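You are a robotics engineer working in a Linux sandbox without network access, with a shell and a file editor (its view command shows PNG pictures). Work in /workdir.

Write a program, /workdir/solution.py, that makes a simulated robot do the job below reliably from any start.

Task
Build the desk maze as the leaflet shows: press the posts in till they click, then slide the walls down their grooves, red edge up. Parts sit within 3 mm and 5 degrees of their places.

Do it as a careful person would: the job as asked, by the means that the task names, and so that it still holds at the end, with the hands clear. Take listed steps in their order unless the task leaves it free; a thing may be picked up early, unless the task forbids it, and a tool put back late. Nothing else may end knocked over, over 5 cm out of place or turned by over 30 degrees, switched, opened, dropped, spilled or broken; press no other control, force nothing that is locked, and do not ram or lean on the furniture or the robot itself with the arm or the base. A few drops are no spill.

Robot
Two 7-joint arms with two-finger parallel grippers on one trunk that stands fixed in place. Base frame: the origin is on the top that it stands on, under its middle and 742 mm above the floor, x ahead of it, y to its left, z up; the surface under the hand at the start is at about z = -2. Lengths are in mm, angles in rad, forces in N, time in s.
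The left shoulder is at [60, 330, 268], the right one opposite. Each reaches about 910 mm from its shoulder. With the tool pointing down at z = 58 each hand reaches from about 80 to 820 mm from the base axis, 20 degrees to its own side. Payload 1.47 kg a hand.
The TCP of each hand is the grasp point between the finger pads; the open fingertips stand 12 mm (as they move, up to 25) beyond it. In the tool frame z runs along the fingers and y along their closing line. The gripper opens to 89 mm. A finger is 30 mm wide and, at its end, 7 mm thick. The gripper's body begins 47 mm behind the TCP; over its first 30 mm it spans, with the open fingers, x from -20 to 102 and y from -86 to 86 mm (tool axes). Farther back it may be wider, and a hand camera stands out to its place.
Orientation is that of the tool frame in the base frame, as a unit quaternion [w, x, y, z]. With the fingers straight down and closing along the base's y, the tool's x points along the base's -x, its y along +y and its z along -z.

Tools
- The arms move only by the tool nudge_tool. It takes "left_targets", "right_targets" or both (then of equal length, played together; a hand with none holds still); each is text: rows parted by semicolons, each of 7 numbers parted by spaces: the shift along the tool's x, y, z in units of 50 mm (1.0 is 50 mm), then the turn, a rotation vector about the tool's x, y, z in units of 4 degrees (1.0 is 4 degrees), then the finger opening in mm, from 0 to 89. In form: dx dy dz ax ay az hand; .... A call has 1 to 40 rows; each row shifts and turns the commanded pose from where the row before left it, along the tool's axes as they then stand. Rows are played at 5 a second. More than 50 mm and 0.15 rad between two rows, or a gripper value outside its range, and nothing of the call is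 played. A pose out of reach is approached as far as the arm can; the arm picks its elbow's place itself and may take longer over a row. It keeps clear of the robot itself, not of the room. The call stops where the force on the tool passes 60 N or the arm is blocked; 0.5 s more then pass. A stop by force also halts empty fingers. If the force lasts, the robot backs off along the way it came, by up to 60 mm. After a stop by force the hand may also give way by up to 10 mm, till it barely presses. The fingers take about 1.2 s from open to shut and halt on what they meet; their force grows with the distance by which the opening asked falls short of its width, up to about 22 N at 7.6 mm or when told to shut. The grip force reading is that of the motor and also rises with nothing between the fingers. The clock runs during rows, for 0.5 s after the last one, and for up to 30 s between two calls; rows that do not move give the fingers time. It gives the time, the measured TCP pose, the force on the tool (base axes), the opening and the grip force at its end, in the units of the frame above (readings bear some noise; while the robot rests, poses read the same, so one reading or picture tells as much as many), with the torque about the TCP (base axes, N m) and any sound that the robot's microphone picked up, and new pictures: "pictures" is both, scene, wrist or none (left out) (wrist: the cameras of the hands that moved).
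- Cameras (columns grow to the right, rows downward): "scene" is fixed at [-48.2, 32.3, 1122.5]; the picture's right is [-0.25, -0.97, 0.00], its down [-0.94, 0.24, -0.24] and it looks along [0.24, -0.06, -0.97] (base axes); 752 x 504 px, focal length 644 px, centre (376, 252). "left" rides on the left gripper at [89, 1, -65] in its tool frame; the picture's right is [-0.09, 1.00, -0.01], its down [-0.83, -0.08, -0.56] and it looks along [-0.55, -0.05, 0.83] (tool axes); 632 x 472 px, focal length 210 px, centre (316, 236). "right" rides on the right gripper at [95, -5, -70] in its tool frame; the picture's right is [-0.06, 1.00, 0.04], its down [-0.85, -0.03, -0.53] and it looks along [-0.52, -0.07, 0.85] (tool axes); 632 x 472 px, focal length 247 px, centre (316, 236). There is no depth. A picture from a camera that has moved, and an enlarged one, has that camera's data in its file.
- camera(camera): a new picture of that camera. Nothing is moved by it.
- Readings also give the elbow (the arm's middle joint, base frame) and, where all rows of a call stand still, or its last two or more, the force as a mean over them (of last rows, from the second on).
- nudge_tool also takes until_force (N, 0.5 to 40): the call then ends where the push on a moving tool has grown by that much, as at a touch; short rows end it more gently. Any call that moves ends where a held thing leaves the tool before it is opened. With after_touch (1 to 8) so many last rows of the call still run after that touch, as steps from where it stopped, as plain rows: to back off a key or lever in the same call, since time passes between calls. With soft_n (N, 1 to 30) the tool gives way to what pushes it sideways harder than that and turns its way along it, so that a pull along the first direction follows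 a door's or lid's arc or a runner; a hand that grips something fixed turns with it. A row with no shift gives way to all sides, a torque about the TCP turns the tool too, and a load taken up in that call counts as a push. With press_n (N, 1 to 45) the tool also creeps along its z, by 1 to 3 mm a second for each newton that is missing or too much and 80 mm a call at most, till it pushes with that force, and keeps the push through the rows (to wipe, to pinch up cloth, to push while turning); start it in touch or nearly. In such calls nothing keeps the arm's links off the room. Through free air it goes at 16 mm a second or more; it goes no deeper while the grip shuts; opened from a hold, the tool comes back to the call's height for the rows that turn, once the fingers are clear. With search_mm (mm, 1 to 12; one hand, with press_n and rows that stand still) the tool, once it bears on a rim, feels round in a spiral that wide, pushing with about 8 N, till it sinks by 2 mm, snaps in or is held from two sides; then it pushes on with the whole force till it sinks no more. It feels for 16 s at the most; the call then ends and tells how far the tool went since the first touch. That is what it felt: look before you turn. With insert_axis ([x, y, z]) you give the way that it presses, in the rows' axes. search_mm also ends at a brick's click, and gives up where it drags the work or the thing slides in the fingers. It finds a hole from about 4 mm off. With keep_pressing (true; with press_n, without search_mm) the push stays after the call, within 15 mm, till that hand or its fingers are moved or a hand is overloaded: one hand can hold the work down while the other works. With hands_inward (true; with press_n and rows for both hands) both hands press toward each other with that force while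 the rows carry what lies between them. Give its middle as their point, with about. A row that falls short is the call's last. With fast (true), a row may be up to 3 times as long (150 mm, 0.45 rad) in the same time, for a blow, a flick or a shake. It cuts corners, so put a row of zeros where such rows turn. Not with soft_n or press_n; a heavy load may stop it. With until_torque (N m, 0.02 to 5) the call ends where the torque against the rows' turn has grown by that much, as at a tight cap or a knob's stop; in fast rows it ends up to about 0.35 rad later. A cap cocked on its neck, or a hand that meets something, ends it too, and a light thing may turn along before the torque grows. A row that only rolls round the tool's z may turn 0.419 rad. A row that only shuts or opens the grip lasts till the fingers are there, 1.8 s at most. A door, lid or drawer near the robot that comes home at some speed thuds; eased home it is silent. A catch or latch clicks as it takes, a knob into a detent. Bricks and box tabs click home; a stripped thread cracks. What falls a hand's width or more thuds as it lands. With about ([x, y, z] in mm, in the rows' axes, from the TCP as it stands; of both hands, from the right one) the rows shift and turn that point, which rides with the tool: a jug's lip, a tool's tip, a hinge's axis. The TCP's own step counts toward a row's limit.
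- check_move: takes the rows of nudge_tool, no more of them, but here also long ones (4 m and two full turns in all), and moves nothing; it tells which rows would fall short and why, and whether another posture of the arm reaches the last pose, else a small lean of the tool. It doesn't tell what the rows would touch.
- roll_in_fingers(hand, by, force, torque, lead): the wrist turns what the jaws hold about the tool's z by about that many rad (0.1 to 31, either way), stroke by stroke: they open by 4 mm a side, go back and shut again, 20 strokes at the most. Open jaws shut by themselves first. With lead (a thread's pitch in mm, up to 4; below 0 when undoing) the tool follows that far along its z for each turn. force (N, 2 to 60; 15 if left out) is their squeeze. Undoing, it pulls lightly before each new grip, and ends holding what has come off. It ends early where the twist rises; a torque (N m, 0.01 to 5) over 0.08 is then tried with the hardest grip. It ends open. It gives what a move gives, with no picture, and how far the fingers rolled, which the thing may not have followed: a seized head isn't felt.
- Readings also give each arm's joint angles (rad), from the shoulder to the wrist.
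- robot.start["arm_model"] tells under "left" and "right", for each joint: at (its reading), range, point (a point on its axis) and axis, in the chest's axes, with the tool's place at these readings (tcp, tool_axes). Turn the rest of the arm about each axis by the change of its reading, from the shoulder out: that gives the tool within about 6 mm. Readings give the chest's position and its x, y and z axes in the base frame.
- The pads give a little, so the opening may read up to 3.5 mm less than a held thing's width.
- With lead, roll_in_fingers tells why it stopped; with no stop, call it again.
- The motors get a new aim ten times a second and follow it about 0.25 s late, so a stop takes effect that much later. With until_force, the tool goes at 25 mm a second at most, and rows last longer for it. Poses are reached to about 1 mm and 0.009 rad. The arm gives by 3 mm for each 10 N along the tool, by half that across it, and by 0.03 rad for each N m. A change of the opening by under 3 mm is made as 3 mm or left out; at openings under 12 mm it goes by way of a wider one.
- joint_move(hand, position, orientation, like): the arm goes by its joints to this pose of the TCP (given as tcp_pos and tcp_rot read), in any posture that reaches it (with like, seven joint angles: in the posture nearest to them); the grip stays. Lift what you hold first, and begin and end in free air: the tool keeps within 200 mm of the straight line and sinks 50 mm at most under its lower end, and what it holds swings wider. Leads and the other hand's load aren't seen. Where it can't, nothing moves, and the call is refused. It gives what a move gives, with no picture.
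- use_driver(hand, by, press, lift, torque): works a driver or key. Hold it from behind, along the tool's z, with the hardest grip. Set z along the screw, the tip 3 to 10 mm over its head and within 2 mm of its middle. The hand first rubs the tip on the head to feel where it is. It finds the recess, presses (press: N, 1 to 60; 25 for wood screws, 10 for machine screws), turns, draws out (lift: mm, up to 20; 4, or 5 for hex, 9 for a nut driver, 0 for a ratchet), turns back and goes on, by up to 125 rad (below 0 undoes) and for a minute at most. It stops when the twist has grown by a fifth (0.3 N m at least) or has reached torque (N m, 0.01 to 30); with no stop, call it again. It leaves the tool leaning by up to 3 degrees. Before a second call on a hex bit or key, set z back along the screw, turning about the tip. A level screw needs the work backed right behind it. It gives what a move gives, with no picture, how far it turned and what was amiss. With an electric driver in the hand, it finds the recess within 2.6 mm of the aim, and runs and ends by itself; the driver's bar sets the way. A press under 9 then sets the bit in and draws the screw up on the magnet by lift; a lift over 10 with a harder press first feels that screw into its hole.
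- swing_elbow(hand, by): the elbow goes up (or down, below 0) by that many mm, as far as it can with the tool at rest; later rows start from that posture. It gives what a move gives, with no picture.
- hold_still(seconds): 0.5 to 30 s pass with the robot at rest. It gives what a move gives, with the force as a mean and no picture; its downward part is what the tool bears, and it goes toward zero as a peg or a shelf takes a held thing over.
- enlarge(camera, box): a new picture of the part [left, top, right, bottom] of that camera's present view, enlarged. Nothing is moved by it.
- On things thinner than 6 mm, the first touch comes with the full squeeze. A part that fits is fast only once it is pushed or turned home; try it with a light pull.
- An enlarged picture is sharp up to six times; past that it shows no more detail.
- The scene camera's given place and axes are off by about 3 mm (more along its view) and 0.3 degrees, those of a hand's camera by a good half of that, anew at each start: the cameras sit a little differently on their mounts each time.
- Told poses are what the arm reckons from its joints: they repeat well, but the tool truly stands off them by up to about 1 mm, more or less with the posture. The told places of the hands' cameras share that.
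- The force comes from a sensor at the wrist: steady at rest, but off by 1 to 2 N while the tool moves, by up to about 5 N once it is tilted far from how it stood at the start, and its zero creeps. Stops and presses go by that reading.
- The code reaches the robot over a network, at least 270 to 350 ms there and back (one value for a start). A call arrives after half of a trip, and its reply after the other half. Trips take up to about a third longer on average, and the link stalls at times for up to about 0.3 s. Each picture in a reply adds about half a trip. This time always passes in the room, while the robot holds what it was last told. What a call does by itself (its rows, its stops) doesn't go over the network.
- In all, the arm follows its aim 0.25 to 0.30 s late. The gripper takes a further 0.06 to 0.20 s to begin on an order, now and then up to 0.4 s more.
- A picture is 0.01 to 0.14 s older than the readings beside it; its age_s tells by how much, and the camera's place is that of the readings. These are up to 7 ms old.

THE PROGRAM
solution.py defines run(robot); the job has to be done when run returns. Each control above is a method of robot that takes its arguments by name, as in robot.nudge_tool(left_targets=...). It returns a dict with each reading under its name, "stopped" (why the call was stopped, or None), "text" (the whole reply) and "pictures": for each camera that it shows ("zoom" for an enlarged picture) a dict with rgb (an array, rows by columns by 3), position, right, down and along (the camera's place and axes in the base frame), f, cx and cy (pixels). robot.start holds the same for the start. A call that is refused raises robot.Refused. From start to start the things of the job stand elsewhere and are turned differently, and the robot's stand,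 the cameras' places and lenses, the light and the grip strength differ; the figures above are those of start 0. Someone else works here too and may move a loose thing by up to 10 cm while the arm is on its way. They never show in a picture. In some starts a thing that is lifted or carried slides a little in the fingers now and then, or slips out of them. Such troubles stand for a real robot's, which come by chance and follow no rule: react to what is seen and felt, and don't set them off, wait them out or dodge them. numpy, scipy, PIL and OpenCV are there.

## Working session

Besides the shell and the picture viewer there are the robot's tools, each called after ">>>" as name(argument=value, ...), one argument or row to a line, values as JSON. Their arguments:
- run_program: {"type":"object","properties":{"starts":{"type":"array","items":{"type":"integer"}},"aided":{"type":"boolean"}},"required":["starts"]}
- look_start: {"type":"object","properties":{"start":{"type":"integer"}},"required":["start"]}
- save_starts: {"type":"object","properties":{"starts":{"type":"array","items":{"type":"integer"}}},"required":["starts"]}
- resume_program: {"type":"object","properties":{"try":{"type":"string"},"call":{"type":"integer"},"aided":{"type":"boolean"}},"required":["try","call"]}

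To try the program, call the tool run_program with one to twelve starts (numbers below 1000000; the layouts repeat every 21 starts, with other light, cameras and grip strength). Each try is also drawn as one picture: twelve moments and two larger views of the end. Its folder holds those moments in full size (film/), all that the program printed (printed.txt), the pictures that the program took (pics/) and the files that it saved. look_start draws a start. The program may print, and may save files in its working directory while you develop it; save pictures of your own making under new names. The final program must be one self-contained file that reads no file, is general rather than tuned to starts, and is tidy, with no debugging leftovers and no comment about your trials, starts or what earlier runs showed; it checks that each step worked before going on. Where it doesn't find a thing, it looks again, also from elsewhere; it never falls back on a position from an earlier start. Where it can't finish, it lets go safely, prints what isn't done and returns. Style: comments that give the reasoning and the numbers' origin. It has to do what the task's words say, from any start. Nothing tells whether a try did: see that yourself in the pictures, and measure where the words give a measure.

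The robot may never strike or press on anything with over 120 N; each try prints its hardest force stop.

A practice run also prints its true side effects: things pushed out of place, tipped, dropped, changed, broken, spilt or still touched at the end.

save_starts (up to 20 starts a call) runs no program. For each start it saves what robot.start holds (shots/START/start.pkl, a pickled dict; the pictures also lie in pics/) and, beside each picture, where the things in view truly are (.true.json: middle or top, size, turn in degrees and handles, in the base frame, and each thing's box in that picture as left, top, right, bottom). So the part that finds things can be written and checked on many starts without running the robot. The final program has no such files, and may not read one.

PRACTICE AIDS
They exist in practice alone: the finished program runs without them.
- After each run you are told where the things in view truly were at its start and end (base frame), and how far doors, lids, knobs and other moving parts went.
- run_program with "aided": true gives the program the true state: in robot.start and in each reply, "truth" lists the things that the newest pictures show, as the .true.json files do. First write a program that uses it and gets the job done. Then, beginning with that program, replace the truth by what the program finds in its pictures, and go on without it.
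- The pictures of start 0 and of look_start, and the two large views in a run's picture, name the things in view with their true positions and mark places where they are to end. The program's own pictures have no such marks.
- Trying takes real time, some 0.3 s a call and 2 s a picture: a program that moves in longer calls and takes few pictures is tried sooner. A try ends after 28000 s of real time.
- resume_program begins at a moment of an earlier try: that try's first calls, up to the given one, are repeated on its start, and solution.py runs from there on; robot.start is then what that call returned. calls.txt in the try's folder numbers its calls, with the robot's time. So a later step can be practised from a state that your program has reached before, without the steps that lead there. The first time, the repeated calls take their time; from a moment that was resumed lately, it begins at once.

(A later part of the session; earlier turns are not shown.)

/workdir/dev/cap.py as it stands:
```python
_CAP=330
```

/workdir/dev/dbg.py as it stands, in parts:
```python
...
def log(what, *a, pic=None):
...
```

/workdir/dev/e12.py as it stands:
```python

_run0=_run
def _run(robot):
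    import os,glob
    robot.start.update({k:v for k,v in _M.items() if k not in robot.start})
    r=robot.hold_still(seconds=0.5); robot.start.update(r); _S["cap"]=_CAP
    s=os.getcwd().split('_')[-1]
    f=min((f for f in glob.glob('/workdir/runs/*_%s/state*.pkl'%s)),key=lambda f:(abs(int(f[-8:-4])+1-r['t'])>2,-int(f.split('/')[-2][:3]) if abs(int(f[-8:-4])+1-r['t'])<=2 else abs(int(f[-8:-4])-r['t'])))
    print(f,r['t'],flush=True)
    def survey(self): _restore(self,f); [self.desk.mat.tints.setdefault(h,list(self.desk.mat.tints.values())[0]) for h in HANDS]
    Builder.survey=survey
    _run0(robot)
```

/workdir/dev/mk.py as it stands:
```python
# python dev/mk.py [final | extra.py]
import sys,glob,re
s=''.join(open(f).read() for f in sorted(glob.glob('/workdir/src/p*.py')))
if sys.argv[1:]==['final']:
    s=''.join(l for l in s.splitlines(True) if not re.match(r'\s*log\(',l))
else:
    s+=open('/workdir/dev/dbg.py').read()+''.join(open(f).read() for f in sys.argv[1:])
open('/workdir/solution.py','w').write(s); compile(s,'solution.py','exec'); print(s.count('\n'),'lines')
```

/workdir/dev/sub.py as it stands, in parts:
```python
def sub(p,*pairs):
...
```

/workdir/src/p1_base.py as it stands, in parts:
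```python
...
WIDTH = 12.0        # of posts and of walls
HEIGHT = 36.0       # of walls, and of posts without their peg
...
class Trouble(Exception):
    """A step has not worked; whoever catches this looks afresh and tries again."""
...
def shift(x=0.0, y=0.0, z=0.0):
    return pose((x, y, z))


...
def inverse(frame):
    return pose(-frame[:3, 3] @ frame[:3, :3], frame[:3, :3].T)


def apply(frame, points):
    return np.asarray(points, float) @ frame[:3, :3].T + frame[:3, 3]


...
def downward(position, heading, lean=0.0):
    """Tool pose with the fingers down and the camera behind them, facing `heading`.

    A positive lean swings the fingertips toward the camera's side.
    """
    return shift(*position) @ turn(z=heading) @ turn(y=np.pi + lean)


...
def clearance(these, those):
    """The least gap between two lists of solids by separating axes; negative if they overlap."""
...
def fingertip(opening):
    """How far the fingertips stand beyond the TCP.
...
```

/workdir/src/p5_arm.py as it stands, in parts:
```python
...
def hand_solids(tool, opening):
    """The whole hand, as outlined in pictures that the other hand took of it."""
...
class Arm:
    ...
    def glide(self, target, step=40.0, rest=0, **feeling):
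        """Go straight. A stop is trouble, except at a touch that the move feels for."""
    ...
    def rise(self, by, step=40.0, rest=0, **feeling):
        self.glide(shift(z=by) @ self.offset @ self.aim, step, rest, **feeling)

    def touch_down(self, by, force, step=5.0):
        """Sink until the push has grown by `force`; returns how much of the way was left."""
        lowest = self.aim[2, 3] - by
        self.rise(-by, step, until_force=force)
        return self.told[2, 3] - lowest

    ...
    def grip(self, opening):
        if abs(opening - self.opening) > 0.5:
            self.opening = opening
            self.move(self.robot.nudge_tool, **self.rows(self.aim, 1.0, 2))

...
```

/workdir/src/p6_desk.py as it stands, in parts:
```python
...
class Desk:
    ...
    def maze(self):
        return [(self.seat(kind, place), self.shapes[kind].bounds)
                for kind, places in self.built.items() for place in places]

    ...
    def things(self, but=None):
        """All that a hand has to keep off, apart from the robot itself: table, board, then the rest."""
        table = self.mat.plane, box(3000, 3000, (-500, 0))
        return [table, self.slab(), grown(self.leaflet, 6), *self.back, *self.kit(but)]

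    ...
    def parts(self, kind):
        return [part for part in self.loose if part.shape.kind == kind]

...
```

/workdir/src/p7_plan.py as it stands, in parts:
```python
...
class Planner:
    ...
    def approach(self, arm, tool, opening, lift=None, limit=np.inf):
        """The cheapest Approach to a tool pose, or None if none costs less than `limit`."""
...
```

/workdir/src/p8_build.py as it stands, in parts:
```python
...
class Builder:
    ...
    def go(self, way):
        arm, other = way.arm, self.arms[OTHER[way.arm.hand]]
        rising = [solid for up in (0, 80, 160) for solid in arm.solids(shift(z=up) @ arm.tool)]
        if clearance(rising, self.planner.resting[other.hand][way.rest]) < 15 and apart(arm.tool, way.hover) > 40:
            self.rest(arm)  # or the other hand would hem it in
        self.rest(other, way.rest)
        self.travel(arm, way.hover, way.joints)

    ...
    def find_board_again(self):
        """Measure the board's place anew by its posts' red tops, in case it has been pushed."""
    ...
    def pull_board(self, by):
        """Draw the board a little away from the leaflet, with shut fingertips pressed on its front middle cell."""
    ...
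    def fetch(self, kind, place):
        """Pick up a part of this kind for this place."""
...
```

```bash
cd /workdir/dev; cat sub.py; grep -n "def downward" -A8 ../src/p1*.py; grep -n "def fingertip" -A6 ../src/p1*.py; cat > ed.py <<'EOF'
from sub import sub
sub('p8',
(('    def pull_board(self, by):','    def fetch(self, kind, place):'),
'''    def pull_board(self, part, by):
        """Draw the board a little away from a part behind it, with shut fingertips hooked behind the maze."""
        desk, board, ways = self.desk, self.desk.board, []
        for (seat, _), half_turns, arm in itertools.product(desk.maze(), (0, 1), self.arms.values()):
            x, y, _ = apply(inverse(board.frame), seat[:3, 3])
            point = apply(board.frame, (x, y + WIDTH / 2 + 7 + 3, 4))  # with 3 mm to spare, and low for little leverage
            tool = downward(point, board.yaw + half_turns * np.pi) @ shift(z=-fingertip(0))
            if clearance(hand_solids(tool, 0), desk.things()) > 2 and (way := self.planner.approach(arm, tool, 0)):
                ways.append(way._replace(cost=way.cost + abs((part.frame - seat)[:, 3] @ board.frame[:, 0]) / 30))
        if not ways:
            raise Trouble("no hand gets at the board")
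        way = min(ways, key=lambda way: way.cost)
        arm = way.arm
        arm.grip(0)
        self.go(way)
        arm.glide(shift(z=HEIGHT + 10) @ way.tool, step=20)
        if arm.touch_down(HEIGHT + 10, force=3.0, step=2.5) < 3:
            arm.glide(shift(*-(by + 3) * board.frame[:3, 1]) @ way.tool, step=2.0, until_force=20.0)
        log("pulled", by, (arm.tool - way.tool)[:3, 3], arm.force)
        arm.glide(shift(*4 * board.frame[:3, 1]) @ arm.offset @ arm.aim, step=2.0)
        arm.rise(way.hover[2, 3] - arm.tool[2, 3], step=20)
        self.find_board_again()

'''),
('self.pull_board(min(lacking, 30))','self.pull_board(parts[0], min(lacking, 30))'))
EOF
python ed.py; grep -n "def pull_board" -A28 ../src/p8*.py; python mk.py model.py cap.py e12.py; python chk.py
```

```text
def sub(p,*pairs):
    import glob
    p=glob.glob('/workdir/src/'+p+'*')[0]; s=open(p).read()
    for a,b in pairs:
        if isinstance(a,tuple):
            assert s.count(a[0])==1,(p,a[0],s.count(a[0])); i=s.index(a[0]); j=s.index(a[1],i) if a[1] else len(s); s=s[:i]+b+s[j:]
        else:
            assert s.count(a)==1,(p,a,s.count(a)); s=s.replace(a,b)
    open(p,'w').write(s)
125:def downward(position, heading, lean=0.0):
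126-    """Tool pose with the fingers down and the camera behind them, facing `heading`.
127-
128-    A positive lean swings the fingertips toward the camera's side.
129-    """
130-    return shift(*position) @ turn(z=heading) @ turn(y=np.pi + lean)
131-
132-
133-def box(x, y, z):
182:def fingertip(opening):
183-    """How far the fingertips stand beyond the TCP.
184-
185-    The fingers ride on 55 mm links: 12 mm when wide open, 25 mm when nearly shut.
186-    """
187-    return np.sqrt(55.0 ** 2 - (opening / 2 - 9) ** 2) - 29.9
188-
315:    def pull_board(self, part, by):
316-        """Draw the board a little away from a part behind it, with shut fingertips hooked behind the maze."""
317-        desk, board, ways = self.desk, self.desk.board, []
318-        for (seat, _), half_turns, arm in itertools.product(desk.maze(), (0, 1), self.arms.values()):
319-            x, y, _ = apply(inverse(board.frame), seat[:3, 3])
320-            point = apply(board.frame, (x, y + WIDTH / 2 + 7 + 3, 4))  # with 3 mm to spare, and low for little leverage
321-            tool = downward(point, board.yaw + half_turns * np.pi) @ shift(z=-fingertip(0))
322-            if clearance(hand_solids(tool, 0), desk.things()) > 2 and (way := self.planner.approach(arm, tool, 0)):
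323-                ways.append(way._replace(cost=way.cost + abs((part.frame - seat)[:, 3] @ board.frame[:, 0]) / 30))
324-        if not ways:
325-            raise Trouble("no hand gets at the board")
326-        way = min(ways, key=lambda way: way.cost)
327-        arm = way.arm
328-        arm.grip(0)
329-        self.go(way)
330-        arm.glide(shift(z=HEIGHT + 10) @ way.tool, step=20)
331-        if arm.touch_down(HEIGHT + 10, force=3.0, step=2.5) < 3:
332-            arm.glide(shift(*-(by + 3) * board.frame[:3, 1]) @ way.tool, step=2.0, until_force=20.0)
333-        log("pulled", by, (arm.tool - way.tool)[:3, 3], arm.force)
334-        arm.glide(shift(*4 * board.frame[:3, 1]) @ arm.offset @ arm.aim, step=2.0)
335-        arm.rise(way.hover[2, 3] - arm.tool[2, 3], step=20)
336-        self.find_board_again()
337-
338-    def fetch(self, kind, place):
339-        """Pick up a part of this kind for this place."""
340-        desk = self.desk
341-        grid = list(apply(desk.mat.plane, [(side * x, y, 0) for x, y in SEARCH_GRID for side in (1, -1)]))
342-        while self.losses or not desk.parts(kind):
343-            if not (self.losses or grid):
2278 lines
unused globals []
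unknown attrs ['HALF', 'Refused', 'STEP', '_replace', 'arm', 'askew', 'camera', 'check_move', 'endwise', 'enlarge', 'format_exc', 'gap', 'getcwd', 'glob', 'hold_still', 'hover', 'joint_move', 'lean', 'loads', 'nudge_tool', 'start', 'suppress', 'x']
unused defs ['__getattr__', '__init__', 'truth']
long lines [2209, 2211, 2220, 2223, 2227, 2246, 2247, 2249, 2251, 2262, 2265, 2274, 2276]
```

```bash
cd /workdir/dev; cat > ed.py <<'EOF'
from sub import sub
sub('p8',
('''(x, y + WIDTH / 2 + 7 + 3, 4))  # with 3 mm to spare, and low for little leverage''','''(x, y + WIDTH / 2 + 13 + 3, HEIGHT / 4))  # a finger, and 3 mm to spare'''))
EOF
python ed.py; python mk.py model.py cap.py e12.py
```

```text
2278 lines
```

>>> resume_program(
  try="046_start222",
  call=378,
)

```text
start 222: the program ran to its end; ended at 1261 s after 186 calls; force stops 0; side effects: none; picture: runs/048_start222/film.png
truly, at the start (base frame, mm): short wall middle [486.0, 339.0, 12.0], turned 51.0 degrees; short wall middle [244.0, -267.0, 12.0], turned -77.0 degrees; short wall middle [211.0, 437.0, 12.0], turned 112.0 degrees; short wall middle [132.0, 13.0, 12.0], turned 162.0 degrees; short wall middle [104.0, 181.0, 12.0], turned 72.0 degrees; short wall middle [538.0, -273.0, 12.0], turned -124.0 degrees; short wall middle [371.0, 456.0, 12.0], turned 44.0 degrees; short wall middle [322.0, -224.0, 12.0], turned 4.0 degrees; short wall middle [367.0, 296.0, 12.0], turned 19.0 degrees; short wall middle [46.0, -230.0, 12.0], turned 39.0 degrees; short wall middle [488.0, 243.0, 12.0], turned -158.0 degrees; short wall middle [359.0, -295.0, 12.0], turned -123.0 degrees; grooved post middle [218.0, 288.0, -1.0], turned -139.0 degrees; grooved post middle [285.0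, 265.0, -1.0], turned -170.0 degrees; grooved post middle [356.0, 248.0, -1.0], turned 166.0 degrees; grooved post middle [183.0, 223.0, -1.0], turned 173.0 degrees
truly, at the end (base frame, mm): short wall middle [486.0, 339.0, 12.0], turned 51.0 degrees; short wall middle [244.0, -267.0, 12.0], turned -77.0 degrees; short wall middle [211.0, 437.0, 12.0], turned 112.0 degrees; short wall middle [132.0, 13.0, 12.0], turned 162.0 degrees; short wall middle [104.0, 181.0, 12.0], turned 72.0 degrees; short wall middle [538.0, -273.0, 12.0], turned -124.0 degrees; short wall middle [410.0, 31.0, 29.0], turned -83.0 degrees; short wall middle [254.0, 61.0, 29.0], turned 7.0 degrees; short wall middle [397.0, 131.0, 29.0], turned 97.0 degrees; short wall middle [46.0, -230.0, 12.0], turned 39.0 degrees; short wall middle [488.0, 243.0, 12.0], turned -158.0 degrees; short wall middle [366.0, -25.0, 29.0], turned 7.0 degrees; grooved post middle [403.0, 81.0, 25.0], turned 97.0 degrees; grooved post middle [217.0, -44.0, 25.0], turned -173.0 degrees; grooved post middle [291.0, 168.0, 25.0], turned -173.0 degrees; grooved post middle [316.0, -32.0, 25.0], turned -173.0 degrees
Not finished: time cap.
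Posts missing: []
Walls missing: [((2, 2), (3, 2)), ((0, 0), (0, 1)), ((3, 0), (3, 1)), ((0, 1), (0, 2)), ((3, 1), (3, 2)), ((0, 0), (1, 0)), ((1, 0), (2, 0)), ((2, 0), (3, 0))]
time cap
```

```bash
cd /workdir/runs; cut -c1-170 048*/log.txt | head -60
```

```text
/workdir/runs/046_start222/state0918.pkl 920.1
 930.5 examine post [455.8 33.8 -0.22] [0.08 0.41 -0.00] [-1.00 0.00 0.00] 0.84 d001
 950.0 pulled 24.20 [-21.1 -1.88 3.11] [9.10 2.30 2.00] 
 957.0 board again [310.2 18.4 10.2 -1.45 1.05] 
 957.0 fetch post [455.8 33.8 -0.22] left 13.45 (True,0,0.44,0.00,0,6.00) 0 [0.75 0.04 -0.03 2.39 -0.68 0.50 1.36] 
 962.0 examine post [455.9 33.5 -0.19] [0.02 -0.24 0.02] [-1.00 0.00 -0.00] 0.75 d002
 962.0 take left 13.10 (True,0,0.44,0.00,0,6.00) 0 
 980.7 gripped -0.24 45.60 46.04 [0.97 -0.46 -0.05] 
 982.7 set down [440.5 -248.1 22.1] 
 994.3 fetch post [449.4 -252.3 -0.24] right 0.79 (False,0,0.00,0.00,-15,6.00) 0 [0.23 -0.09 -0.00 2.44 0.00 0.80 -1.34] 
1002.7 examine post [448.8 -252.7 -0.17] [-0.60 -0.47 0.07] [-1.00 0.00 0.00] 0.83 d003
1002.7 take right 0.79 (False,0,0.00,0.00,-15,6.00) 0 
1019.0 gripped -0.76 12.40 12.56 [-0.70 0.12 -0.88] 
1026.0 inspect post [0.38 -0.12 -0.09] [0.01 -0.25 -0.15] 0.74 d004
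1038.3 taken 12.40 [0.02 0.08 0.28] [-0.05 0.10 -0.10] 
1047.6 inspect post [0.35 -0.26 0.37] [0.02 -0.20 0.01] 0.85 d005
1051.8 felt 0.72 
1051.8 inspect post [-0.95 0.29 0.71] [0.02 0.25 0.02] 0.87 d006
1051.8 socket (2,2) left [0.26 -0.15 0.00] 
1057.7 settled [-0.44 -0.44 10.4] [-0.07 0.40 0.12] 
1059.8 lowered [-0.24 -0.00 1.17] [-0.50 -0.10 0.60] 
1061.7 pressed 18.00 True [0.02 0.17 -0.13] [-0.40 -0.20 0.70] 
1065.0 sits [0.02 -0.10 -0.31] 
1065.0 BUILT post (2,2) 
1065.0 fetch wall [322.3 -224.2 12.3] right 0.57 (False,1,0.00,0.00,0,6.00) 0 [0.38 -0.53 -0.00 2.82 0.00 0.85 0.32] 
1077.9 examine wall [322.6 -224.5 12.4] [0.33 -0.35 0.10] [-0.00 -0.00 1.00] 0.78 d007
1077.9 take right 0.57 (False,1,0.00,0.00,0,6.00) 0 
1092.0 gripped -0.47 12.40 12.56 [0.48 0.36 0.11] 
1098.9 inspect wall [0.24 -0.26 -0.41] [0.02 0.23 0.01] 0.74 d008
1098.9 tops ((1,0),(1,1)) right [-0.21 0.08 0.00] [-0.03 -0.10 0.00] 
1104.0 inspect wall [0.54 0.06 -0.26] [0.01 0.13 -0.00] 0.65 d009
1104.0 near True [-0.02 0.06 0.00] 
1106.3 settled [-0.43 -0.08 39.7] [0.03 -0.26 -0.11] 
1107.8 lowered [-0.56 0.84 38.1] [-0.50 -0.50 0.40] 
1113.6 lowered again 0 [1.22 0.21 1.03] [-0.80 -1.10 1.10] 
1116.9 sits 60 60 
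1116.9 BUILT wall ((1,0),(1,1)) 
1116.9 fetch wall [359.4 -294.3 12.3] right 0.60 (False,0,0.00,0.00,0,6.00) 0 [0.12 -0.45 -0.00 2.76 0.00 0.83 2.27] 
1122.9 examine wall [359.0 -295.2 12.4] [0.25 -0.36 0.11] [-0.00 -0.00 1.00] 0.88 d010
1122.9 take right 0.60 (False,0,0.00,0.00,0,6.00) 0 
1137.0 gripped 1.05 12.40 12.56 [0.38 0.02 0.53] 
1143.4 inspect wall [0.64 0.17 -0.18] [0.02 0.05 -0.00] 0.71 d011
1143.4 tops ((2,1),(2,2)) right [0.16 -0.46 0.00] [0.29 -0.48 0.00] 
1148.4 inspect wall [-0.25 -0.30 -0.45] [0.01 0.15 0.01] 0.81 d012
1148.4 near True [-0.21 -0.08 0.00] 
1150.5 settled [-0.17 -0.19 39.9] [-0.04 0.18 -0.02] 
1154.8 lowered [-0.39 0.08 0.90] [0.60 -0.50 0.20] 
1158.2 sits 60 60 
1158.2 BUILT wall ((2,1),(2,2)) 
1158.2 fetch wall [367.0 297.1 12.3] left 0.62 (False,0,0.00,0.00,0,6.00) 0 [0.11 -0.42 -0.00 2.74 -0.00 0.82 -2.70] 
1169.6 examine wall [366.8 296.2 12.4] [-0.15 -0.95 0.06] [0.00 -0.00 1.00] 0.82 d013
1169.6 take left 0.62 (False,0,0.00,0.00,0,6.00) 0 
1183.7 gripped 0.70 12.40 12.56 [0.50 0.05 0.58] 
1190.2 inspect wall [0.15 -0.08 0.19] [0.01 -0.05 -0.12] 0.83 d014
1190.2 tops ((0,2),(1,2)) left [0.22 0.11 0.00] [-0.04 -0.29 0.00] 
1194.9 inspect wall [-0.13 -0.05 -0.35] [0.01 0.02 -0.00] 0.77 d015
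1194.9 near True [0.41 0.24 0.00] 
1197.0 settled [-0.39 0.35 39.2] [-0.01 0.01 -0.33] 
1201.3 lowered [-0.24 -0.07 0.18] [-0.40 -0.80 1.90] 
1204.7 sits 60 60 
```

```bash
cd /workdir/src; sed -n 58,200p p1*.py; cat p2*.py p3*.py
```

```text
class Trouble(Exception):
    """A step has not worked; whoever catches this looks afresh and tries again."""


class Blocked(Trouble):
    """A hand has fallen short, at the end of its reach or of the room that the robot leaves it."""


class Lost(Trouble):
    """The board does not seem to be where it was."""


# --------------------------------------------------------------------------- geometry

def unit(v):
    return v / np.maximum(np.linalg.norm(v, axis=-1, keepdims=True), 1e-12)


def rotation(vector):
    return cv2.Rodrigues(np.asarray(vector, float))[0]


def rotation_vector(matrix):
    return Rotation.from_matrix(matrix[:3, :3]).as_rotvec()


def pose(position=(0, 0, 0), axes=np.eye(3)):
    result = np.eye(4)
    result[:3, :3], result[:3, 3] = axes, position
    return result


def shift(x=0.0, y=0.0, z=0.0):
    return pose((x, y, z))


def turn(x=0.0, y=0.0, z=0.0):
    return pose(axes=rotation((x, y, z)))


def inverse(frame):
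    return pose(-frame[:3, 3] @ frame[:3, :3], frame[:3, :3].T)


def apply(frame, points):
    return np.asarray(points, float) @ frame[:3, :3].T + frame[:3, 3]


def swung(frame, pivot, spin):
    """A pose turned about a point by a rotation vector."""
    return shift(*pivot) @ turn(*spin) @ inverse(shift(*pivot)) @ frame


def bearing(vector):
    return np.arctan2(vector[1], vector[0])


def wrap(angle, period=2 * np.pi):
    return (angle + period / 2) % period - period / 2


def apart(a, b):
    """Level distance between the origins of two poses."""
    return np.linalg.norm(a[:2, 3] - b[:2, 3])


def downward(position, heading, lean=0.0):
    """Tool pose with the fingers down and the camera behind them, facing `heading`.

    A positive lean swings the fingertips toward the camera's side.
    """
    return shift(*position) @ turn(z=heading) @ turn(y=np.pi + lean)


def box(x, y, z):
    """A box as [low corner, high corner]; a number is a centred size, a pair a range."""
    return np.array([(-v / 2, v / 2) if np.isscalar(v) else sorted(v) for v in (x, y, z)], float).T


def corners(bounds):
    return np.array(list(itertools.product(*bounds.T)))


def grown(solid, margin):
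    return solid[0], solid[1] + [[-margin], [margin]]


def rod(start, end, radius):
    """A round bar as solids, (pose, box): four slabs that make an octagon."""
    length = np.linalg.norm(np.subtract(end, start))
    along = np.subtract(end, start) / length
    across = unit(np.cross(along, np.eye(3)[np.abs(along).argmin()]))
    frame = pose(start, np.column_stack([across, np.cross(along, across), along]))
    return [(frame @ turn(z=k * np.pi / 4), box(2 * radius, 0.8 * radius, (0, length))) for k in range(4)]


def clearance(these, those):
    """The least gap between two lists of solids by separating axes; negative if they overlap."""
    def unpack(solids):
        frames, bounds = (np.array(column) for column in zip(*solids))
        axes = frames[:, :3, :3].transpose(0, 2, 1)
        middles = frames[:, :3, 3] + np.einsum("nk,nkd->nd", bounds.mean(1), axes)
        return middles, axes, axes * (bounds[:, 1] - bounds[:, 0])[..., None] / 2

    (middle_a, axes_a, half_a), (middle_b, axes_b, half_b) = unpack(these), unpack(those)
    between = middle_a[:, None] - middle_b
    rough = (np.abs(between) - np.abs(half_a).sum(1)[:, None] - np.abs(half_b).sum(1)).max(2)
    a, b = np.nonzero(rough <= max(rough.min(), 30))  # gaps over 30 mm need not be exact
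    crossed = np.cross(axes_a[a][:, :, None], axes_b[b][:, None]).reshape(-1, 9, 3)
    axes = np.concatenate([axes_a[a], axes_b[b], unit(crossed + 1e-6)], 1)
    spans = np.abs(axes @ np.concatenate([half_a[a], half_b[b]], 1).transpose(0, 2, 1)).sum(2)
    return min((np.abs(np.einsum("nkd,nd->nk", axes, between[a, b])) - spans).max(1).min(), 30)


def crossed(starts, end, boxes):
    """Which of the lines from these starts to one end pass through any of the boxes."""
    boxes, starts = np.asarray(boxes), starts[:, None]
    way = end - starts + 1e-9
    a, b = (boxes[:, 0] + 0.03 - starts) / way, (boxes[:, 1] - 0.03 - starts) / way
    enter, leave = np.minimum(a, b).max(2), np.maximum(a, b).min(2)
    return ((enter < leave) & (leave > 0) & (enter < 1)).any(1)


def fingertip(opening):
    """How far the fingertips stand beyond the TCP.

    The fingers ride on 55 mm links: 12 mm when wide open, 25 mm when nearly shut.
    """
    return np.sqrt(55.0 ** 2 - (opening / 2 - 9) ** 2) - 29.9


# --------------------------------------------------------------------------- pictures

class View:
    """A picture with its camera. `offset` and `mount` mend the camera's told pose."""

    def __init__(self, picture, offset=np.eye(4), mount=np.eye(4)):
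        axes = np.column_stack([picture[k] for k in ("right", "down", "along")])
        self.told = pose(picture["position"], Rotation.from_matrix(axes).as_matrix())
        self.frame = offset @ self.told @ mount
        self.rgb = np.asarray(picture["rgb"], np.float32)
        self.f = picture["f"]
        self.centre = np.array([picture["cx"], picture["cy"]]) - 0.5  # as array indices
        self.hand = None
        self.screens = []  # (pose, box) of the fingers, which hide what is behind them

    @property
    def eye(self):
        return self.frame[:3, 3]

    def project(self, points):
        local = apply(inverse(self.frame), points)
        return self.centre + self.f * local[..., :2] / np.maximum(local[..., 2:], 1.0)

    def rays(self, pixels):
        return (np.asarray(pixels, float) - self.centre) / self.f @ self.frame[:3, :2].T + self.frame[:3, 2]

    def on_level(self, pixels, z):
        """Where the rays through these pixels meet the level plane at height z."""
        rays = self.rays(pixels)
        return self.eye + rays * (z - self.eye[2]) / np.minimum(rays[..., 2:], -1e-3)

    def pixels_per_mm(self, point):
        return self.f / max(apply(inverse(self.frame), point)[2], 1.0)

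    def shows(self, points, solids=(), border=3):
        """Which points are in the picture, with no finger and none of the solids before them."""
        points = np.atleast_2d(points)
        pixels = self.project(points)
        size = np.array(self.rgb.shape[1::-1])
        shown = ((pixels >= border) & (pixels < size - 1 - border)).all(1)
        for frame, bounds in (*self.screens, *solids):
            shown &= ~crossed(apply(inverse(frame), points), apply(inverse(frame), self.eye), [bounds])
        return shown

    def covered(self, solids):
        """The pixels in which these solids lie."""
        mask = np.zeros(self.rgb.shape[:2], np.uint8)
        for frame, bounds in solids:
            tips = apply(frame, corners(bounds))
            depths = apply(inverse(self.frame), tips)[:, 2] - 20  # what is nearer than 20 mm is cut off
            ahead = [a + (b - a) * p / (p - min(q, 0))
                     for (a, p), (b, q) in itertools.product(zip(tips, depths), repeat=2) if p > 0]
            if ahead:
                cv2.fillConvexPoly(mask, cv2.convexHull(self.project(ahead).round().astype(np.int32)), 1)
        return mask

    def flattened(self, plane, half, step):
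        """The picture as it lies on the x-y plane of a pose, `half` to either side.

        Columns run along x and rows along y, `step` mm apart. Also returns the
        function that takes (column, row) back to the base frame.
        """
        count = np.round(np.broadcast_to(half, 2) / step).astype(int)
        corner = plane @ shift(*(-count * step))
        local = (inverse(self.frame) @ corner)[:3]
        lens = np.array([[self.f, 0, self.centre[0]], [0, self.f, self.centre[1]], [0, 0, 1]])
        warp = lens @ (local[:, [0, 1, 3]] * [step, step, 1])
        columns, rows = (2 * count + 1).tolist()
        image = cv2.warpPerspective(self.rgb, warp, (columns, rows), borderMode=cv2.BORDER_REPLICATE,
                                    flags=cv2.INTER_LINEAR | cv2.WARP_INVERSE_MAP)
        return image, lambda cell: apply(corner, [cell[0] * step, cell[1] * step, 0])


# Colours are judged by ratios, which shade and exposure leave alone. The 12 grey levels
# added below the line keep the grain of dark places from counting as colour.

def redness(rgb):
    """About 0.7 for the kit's red; orange is marked down by its excess of green over blue."""
    r, g, b = np.moveaxis(rgb, -1, 0)
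    return (r - g - np.maximum(g - b, 0)) / (r + 12)


def yellowness(rgb):
    r, g, b = np.moveaxis(rgb, -1, 0)
    return (np.minimum(r, g) - b) / (np.maximum(r, g) + 12)


def greenness(rgb):
    r, g, b = np.moveaxis(rgb, -1, 0)
    return (g - (r + b) / 2) / (g + 12)


def patches(view, mask, z):
    """The mask's blobs as rectangles on the level z: (pose, length, width, fill, pixels)."""
    count, labels, stats, _ = cv2.connectedComponentsWithStats(mask.astype(np.uint8))
    for k in range(1, count):
        left, top, width, height, area = stats[k]
        if area < 20:
            continue
        blob = (labels[top:top + height, left:left + width] == k).astype(np.uint8)
        outline = cv2.findContours(blob, cv2.RETR_EXTERNAL, cv2.CHAIN_APPROX_NONE)[0][0]
        points = view.on_level(outline[:, 0] + [left, top], z)[:, :2].astype(np.float32)
        (x, y), (a, b), angle = cv2.minAreaRect(points)
        fill = cv2.contourArea(points) / max(a * b, 1e-6)
        if a < b:
            a, b, angle = b, a, angle + 90
        grain = 0.7 / view.pixels_per_mm([x, y, z])  # the outline runs through pixel centres
        colours = view.rgb[top:top + height, left:left + width][blob > 0]
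        yield shift(x, y, z) @ turn(z=angle * DEG), a + grain, b + grain, fill, colours


def peak(score):
    """(column, row) of the highest score, refined by parabolas, and that score."""
    row, column = np.add(np.unravel_index(score[1:-1, 1:-1].argmax(), np.subtract(score.shape, 2)), 1)
    lines = score[row, column - 1:column + 2], score[row - 1:row + 2, column]
    finer = [np.clip((a - c) / min(2 * (a - 2 * b + c), -1e-9), -1, 1) for a, b, c in lines]
    return np.array([column, row]) + finer, score[row, column]


# -------------------------------------------------------------------------- the board

class Board:
    """The socket grid: its origin is the middle of the top face, x runs along the rows."""

    def __init__(self, x, y, z, yaw, scale):
        self.numbers = np.array([x, y, z, yaw, scale])
        self.frame = shift(x, y, z) @ turn(z=yaw)
        self.z, self.yaw, self.scale = z, yaw, scale
        self.table = z - BOARD_THICK * scale

    def at(self, node, height=0.0):
        """Pose of a node, or of a place between nodes, `height` (at scale 1) over the board."""
        local = np.array([(node[0] - 1.5) * PITCH, (node[1] - 1) * PITCH, height])
        return self.frame @ shift(*(local * self.scale))


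def find_board(view, z, least=0.8, most=1.2):
    """A first estimate, at a scale in this range, from the START and GOAL squares."""
    smooth = cv2.GaussianBlur(view.rgb, (0, 0), 0.8)

    def squares(colour):
        return [(frame, (a + b) / 2) for level in (0.15, 0.25, 0.35)
                for frame, a, b, fill, _ in patches(view, colour(smooth) > level, z)
                if least * LABEL < b <= a < most * LABEL and a < 1.2 * b and fill > 0.8]

    best, limit = None, 0.25
    for (start, a), (goal, b) in itertools.product(squares(greenness), squares(yellowness)):
        way = (goal - start)[:3, 3]  # two cells along and one back
        scale = np.linalg.norm(way) / (PITCH * np.sqrt(5))
        if not least < scale < most:
            continue
        yaw = bearing(way) - np.arctan(0.5)
        misfit = sum(abs(wrap(bearing(f[:, 0]) - yaw, np.pi / 2)) + abs(side / scale / LABEL - 1)
                     for f, side in ((start, a), (goal, b)))
        if misfit < limit:
            best, limit = Board(*((start + goal)[:3, 3] / 2), yaw, scale), misfit
    return best


def find_mark(view, board, node, filled, reach=7.0):
    """Centre of a socket's white rim or, if filled, of its post's red top; None if unseen."""
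    plane = board.at(node, HEIGHT - CAP / 2 if filled else 0.0)
    step = 0.2 * board.scale
    size = 32 if filled else 45  # in steps; a post's pattern ends short of the walls beside it
    image, to_base = view.flattened(plane, size * step + reach, step)
    x, y = np.abs(np.mgrid[-size:size + 1, -size:size + 1]) * 0.2
    outer, inner = np.maximum(x, y), np.minimum(x, y)
    if filled:  # the core and the four ribs make five red squares
        pattern = (outer <= CORE / 2) | ((inner >= CORE / 2) & (outer <= WIDTH / 2))
        image = np.clip(redness(image), 0.15, 0.6)
    else:
        pattern = (outer <= WIDTH / 2) - 1.6 * (outer <= CORE / 2 + 0.3)  # the hole is darker still than the board
        image = np.log(image.mean(2) + 8)
    blur = max(0.7 / view.pixels_per_mm(plane[:3, 3]) / step, 1.0)
    pattern = cv2.GaussianBlur(pattern.astype(np.float32), (0, 0), blur)
    if not filled:  # less what varies slowly, such as the hand's shadow
        image, pattern = (layer - cv2.GaussianBlur(layer, (0, 0), 12) for layer in (image, pattern))
    cell, score = peak(cv2.matchTemplate(image, pattern, cv2.TM_CCOEFF_NORMED))
    place = to_base(cell + size)
    whole = view.shows(place + corners(box(WIDTH + 3, WIDTH + 3, 0)) @ plane[:3, :3].T).all()
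    return place if score > 0.72 and whole else None


def calibrate(views, board, touched):
    """Fit the board, the cameras' mounting errors and the arms' offsets to the sockets.

    Each hand's views face opposite ways, so a level error of its camera's mount shows
    as a disagreement between them; the arm's travel between them gives the scale, and
    `touched`, the board's height as felt by each hand, the camera's height. What the
    two arms still disagree by is split between them. Returns the board and, for each
    hand, (offset, mount).
    """
    z = np.mean(list(touched.values()))
    sights = []
    for view in views:
        guess = find_board(view, z) or board
        places = [(node, find_mark(view, guess, node, False)) for node in SOCKETS]
        seen = [(view, node, view.project(place)) for node, place in places if place is not None]
        if len(seen) < 4:
            raise Trouble("too few sockets are to be seen")
        sights += seen

    def corrections(x):
        middle = shift(x[0], x[1], z)
        return {hand: (middle @ shift(*(SIDE[hand] * x[16:18]), z - touched[hand])
                       @ turn(z=SIDE[hand] * x[18]) @ inverse(middle),
                       pose(x[k:k + 3], rotation(x[k + 3:k + 6])))
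                for hand, k in zip(HANDS, (4, 10))}

    # The mounts are told to about 2 mm and 0.2 degrees, the arms to 1 mm; a sighting is good to 0.1 mm.
    spread = np.r_[np.tile(np.repeat([2.0, 0.2 * DEG], 3), 2), 1.0, 1.0, 0.2 * DEG]

    def misfit(x):
        grid, mend = Board(x[0], x[1], z, x[2], x[3]), corrections(x)
        for view in views:
            view.frame = mend[view.hand][0] @ view.told @ mend[view.hand][1]
        errors = [(view.on_level(pixel, z) - grid.at(node)[:3, 3])[:2] for view, node, pixel in sights]
        return np.r_[np.ravel(errors) / 0.1, x[4:] / spread]

    # The search goes out from the first estimate in small steps; far off lie mirror images that fit as well.
    first, steps = np.r_[board.numbers[[0, 1, 3, 4]], 0 * spread], np.r_[2.0, 2.0, 0.5 * DEG, 0.01, spread]
    x = first + steps * least_squares(lambda k: misfit(first + steps * k), 0 * steps, loss="soft_l1", f_scale=2.0).x
    if np.median(np.abs(misfit(x))) > 4 or abs(x[3] / board.scale - 1) > 0.1:
        raise Trouble("the views of the board disagree")
    return Board(x[0], x[1], z, x[2], x[3]), corrections(x)


# ------------------------------------------------------------ the mat and the leaflet

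class Mat:
    """A map of where the table's mat has been seen bare. All else may be in the way."""

    STEP, HALF = 2.0, np.array([800.0, 500.0])

    def __init__(self, board):
        self.plane = board.frame @ shift(z=board.table - board.z)
        self.seen = np.zeros((2 * self.HALF[::-1] / self.STEP + 1).astype(int), bool)
        self.tints = {}

    def tinted(self, view):
        """Which pixels of a view have the mat's colour."""
        logs = np.log(cv2.GaussianBlur(view.rgb, (0, 0), 1.0) + 6)
        tint = logs[..., [0, 2]] - logs[..., [1]]
        if view.hand not in self.tints:  # each camera has its own cast; most of what surrounds the board is mat
            ring = apply(self.plane, [(x, y, 0) for x in range(-450, 451, 15) for y in range(-180, 150, 15)
                                      if abs(x) > 2.2 * PITCH])
            columns, rows = view.project(ring[view.shows(ring)]).astype(int).T
            self.tints[view.hand] = np.median(tint[rows, columns], 0)
        alike = np.linalg.norm(tint - self.tints[view.hand], axis=2) < 0.09  # grey is 0.2 or more away
        return alike & (logs[..., 1] > np.log(35))  # black has no tint to speak of

    def add(self, view):
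        mask = copy.copy(view)
        mask.rgb = np.pad(self.tinted(view)[1:-1, 1:-1], 1).astype(np.float32)
        self.seen |= ndimage.binary_opening(mask.flattened(self.plane, self.HALF, self.STEP)[0] > 0.5)

    def bare(self, points):
        """Which of these points stand over bare mat."""
        cells = np.round((apply(inverse(self.plane), points)[..., :2] + self.HALF) / self.STEP).astype(int)
        cells = np.clip(cells, 0, np.subtract(self.seen.shape[::-1], 1))
        return self.seen[cells[..., 1], cells[..., 0]]

    def border(self, frame, across, start, end):
        """How sharply, and at which y of the frame, bare mat gives way to something that spans these x."""
        ys = np.arange(start, end + 80, 2.0)
        bare = self.bare(apply(frame, np.stack(np.meshgrid(across, ys, 0.0), -1)))[..., 0].mean(1)
        return max((2 * bare[k - 5:k].mean() - bare[k:k + 5].mean() - bare[k:k + 40].mean(), ys[k])
                   for k in range(5, len(ys) - 40))

    def front(self, across, heading=0.0):
        """The sharpest such border on one side of the board: its sharpness, and a pose with x along it."""
        (sharpness, distance), yaw = max((self.border(self.plane @ turn(z=yaw), across, PITCH, 5 * PITCH), yaw)
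                                         for yaw in heading + np.arange(-20, 20.1, 0.5) * DEG)
        return sharpness, self.plane @ turn(z=yaw) @ shift(y=distance)


def find_leaflet(mat, views):
    """The sheet behind the board as (pose, box), from the mat that it covers.

    The origin is on the sheet's foot line; y runs up the sheet and z out of its face.
    """
    sharpness, line = mat.front(np.arange(-170, 171, 4))
    if sharpness < 0.9:
        raise Trouble("the leaflet is not to be seen")
    sheet, ends = line @ turn(x=LEAFLET_SLOPE), []
    for side in (-1, 1):
        end = -side * (30 + mat.border(line @ turn(z=side * np.pi / 2), -side * np.r_[-70:-4:2], -330, -90)[1])
        # What stands close beside the sheet hides mat too. Its true side is a step in colour all the way up.
        strip, steps = sheet @ shift(end, 110), np.zeros(113)
        for view in views:
            if view.shows(apply(strip, corners(box(80, 120, 0)))).all() and apply(inverse(strip), view.eye)[2] > 100:
                logs = cv2.blur(np.log(view.flattened(strip, (60, 100), 1.0)[0] + 8), (7, 1))
                steps += np.median(np.abs(logs[:, 8:] - logs[:, :-8]).sum(2), 0)
        ends.append(end + (steps.argmax() - 56 if steps.any() else 30 * side))
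    return sheet, box(ends, (0, LEAFLET_HEIGHT), (-60, 0))


def find_back(mat):
    """Solids for the row of small boxes at the back of the table, and for the room's wall behind it."""
    edge = mat.front(np.r_[-540:540:8], np.pi)[1] @ turn(z=np.pi)  # the mat's near edge, some 670 mm before them
    line = edge @ shift(y=mat.border(edge, np.r_[-540:-270:4, 270:540:4], 610, 720)[1])
    return [(line, box(3000, (0, 100), (0, 60))), (line, box(3000, (90, 500), (0, 1500)))]


def read_plan(view, sheet):
    """The edges of the grid that carry a wall in the leaflet's view "from above"."""
    page = copy.copy(view)
    page.frame = inverse(sheet) @ view.frame
    plan = find_board(page, 0.0, 0.15, 0.5)
    if plan is None or not view.shows([(sheet @ plan.at(node))[:3, 3] for node in NODES], border=12).all():
        raise Trouble("the leaflet's plan is not to be seen")
    drawn = []
    for a, b in EDGES:
        middle = plan.at(np.add(a, b) / 2) @ turn(z=bearing(np.subtract(b, a)))
        strip, _ = page.flattened(middle, np.array([PITCH / 4, WIDTH]) * plan.scale, plan.scale)
        if redness(strip).mean(1).max() > 0.35:
            drawn.append((a, b))
    return drawn


def leaflet_step(edge):
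    """The leaflet's step for a wall: inner walls, then the back, the sides and the front."""
    column, row = np.add(*edge) / 2
    return 4 if row == 2 else 6 if row == 0 else 5 if column in (0, 3) else 3
```

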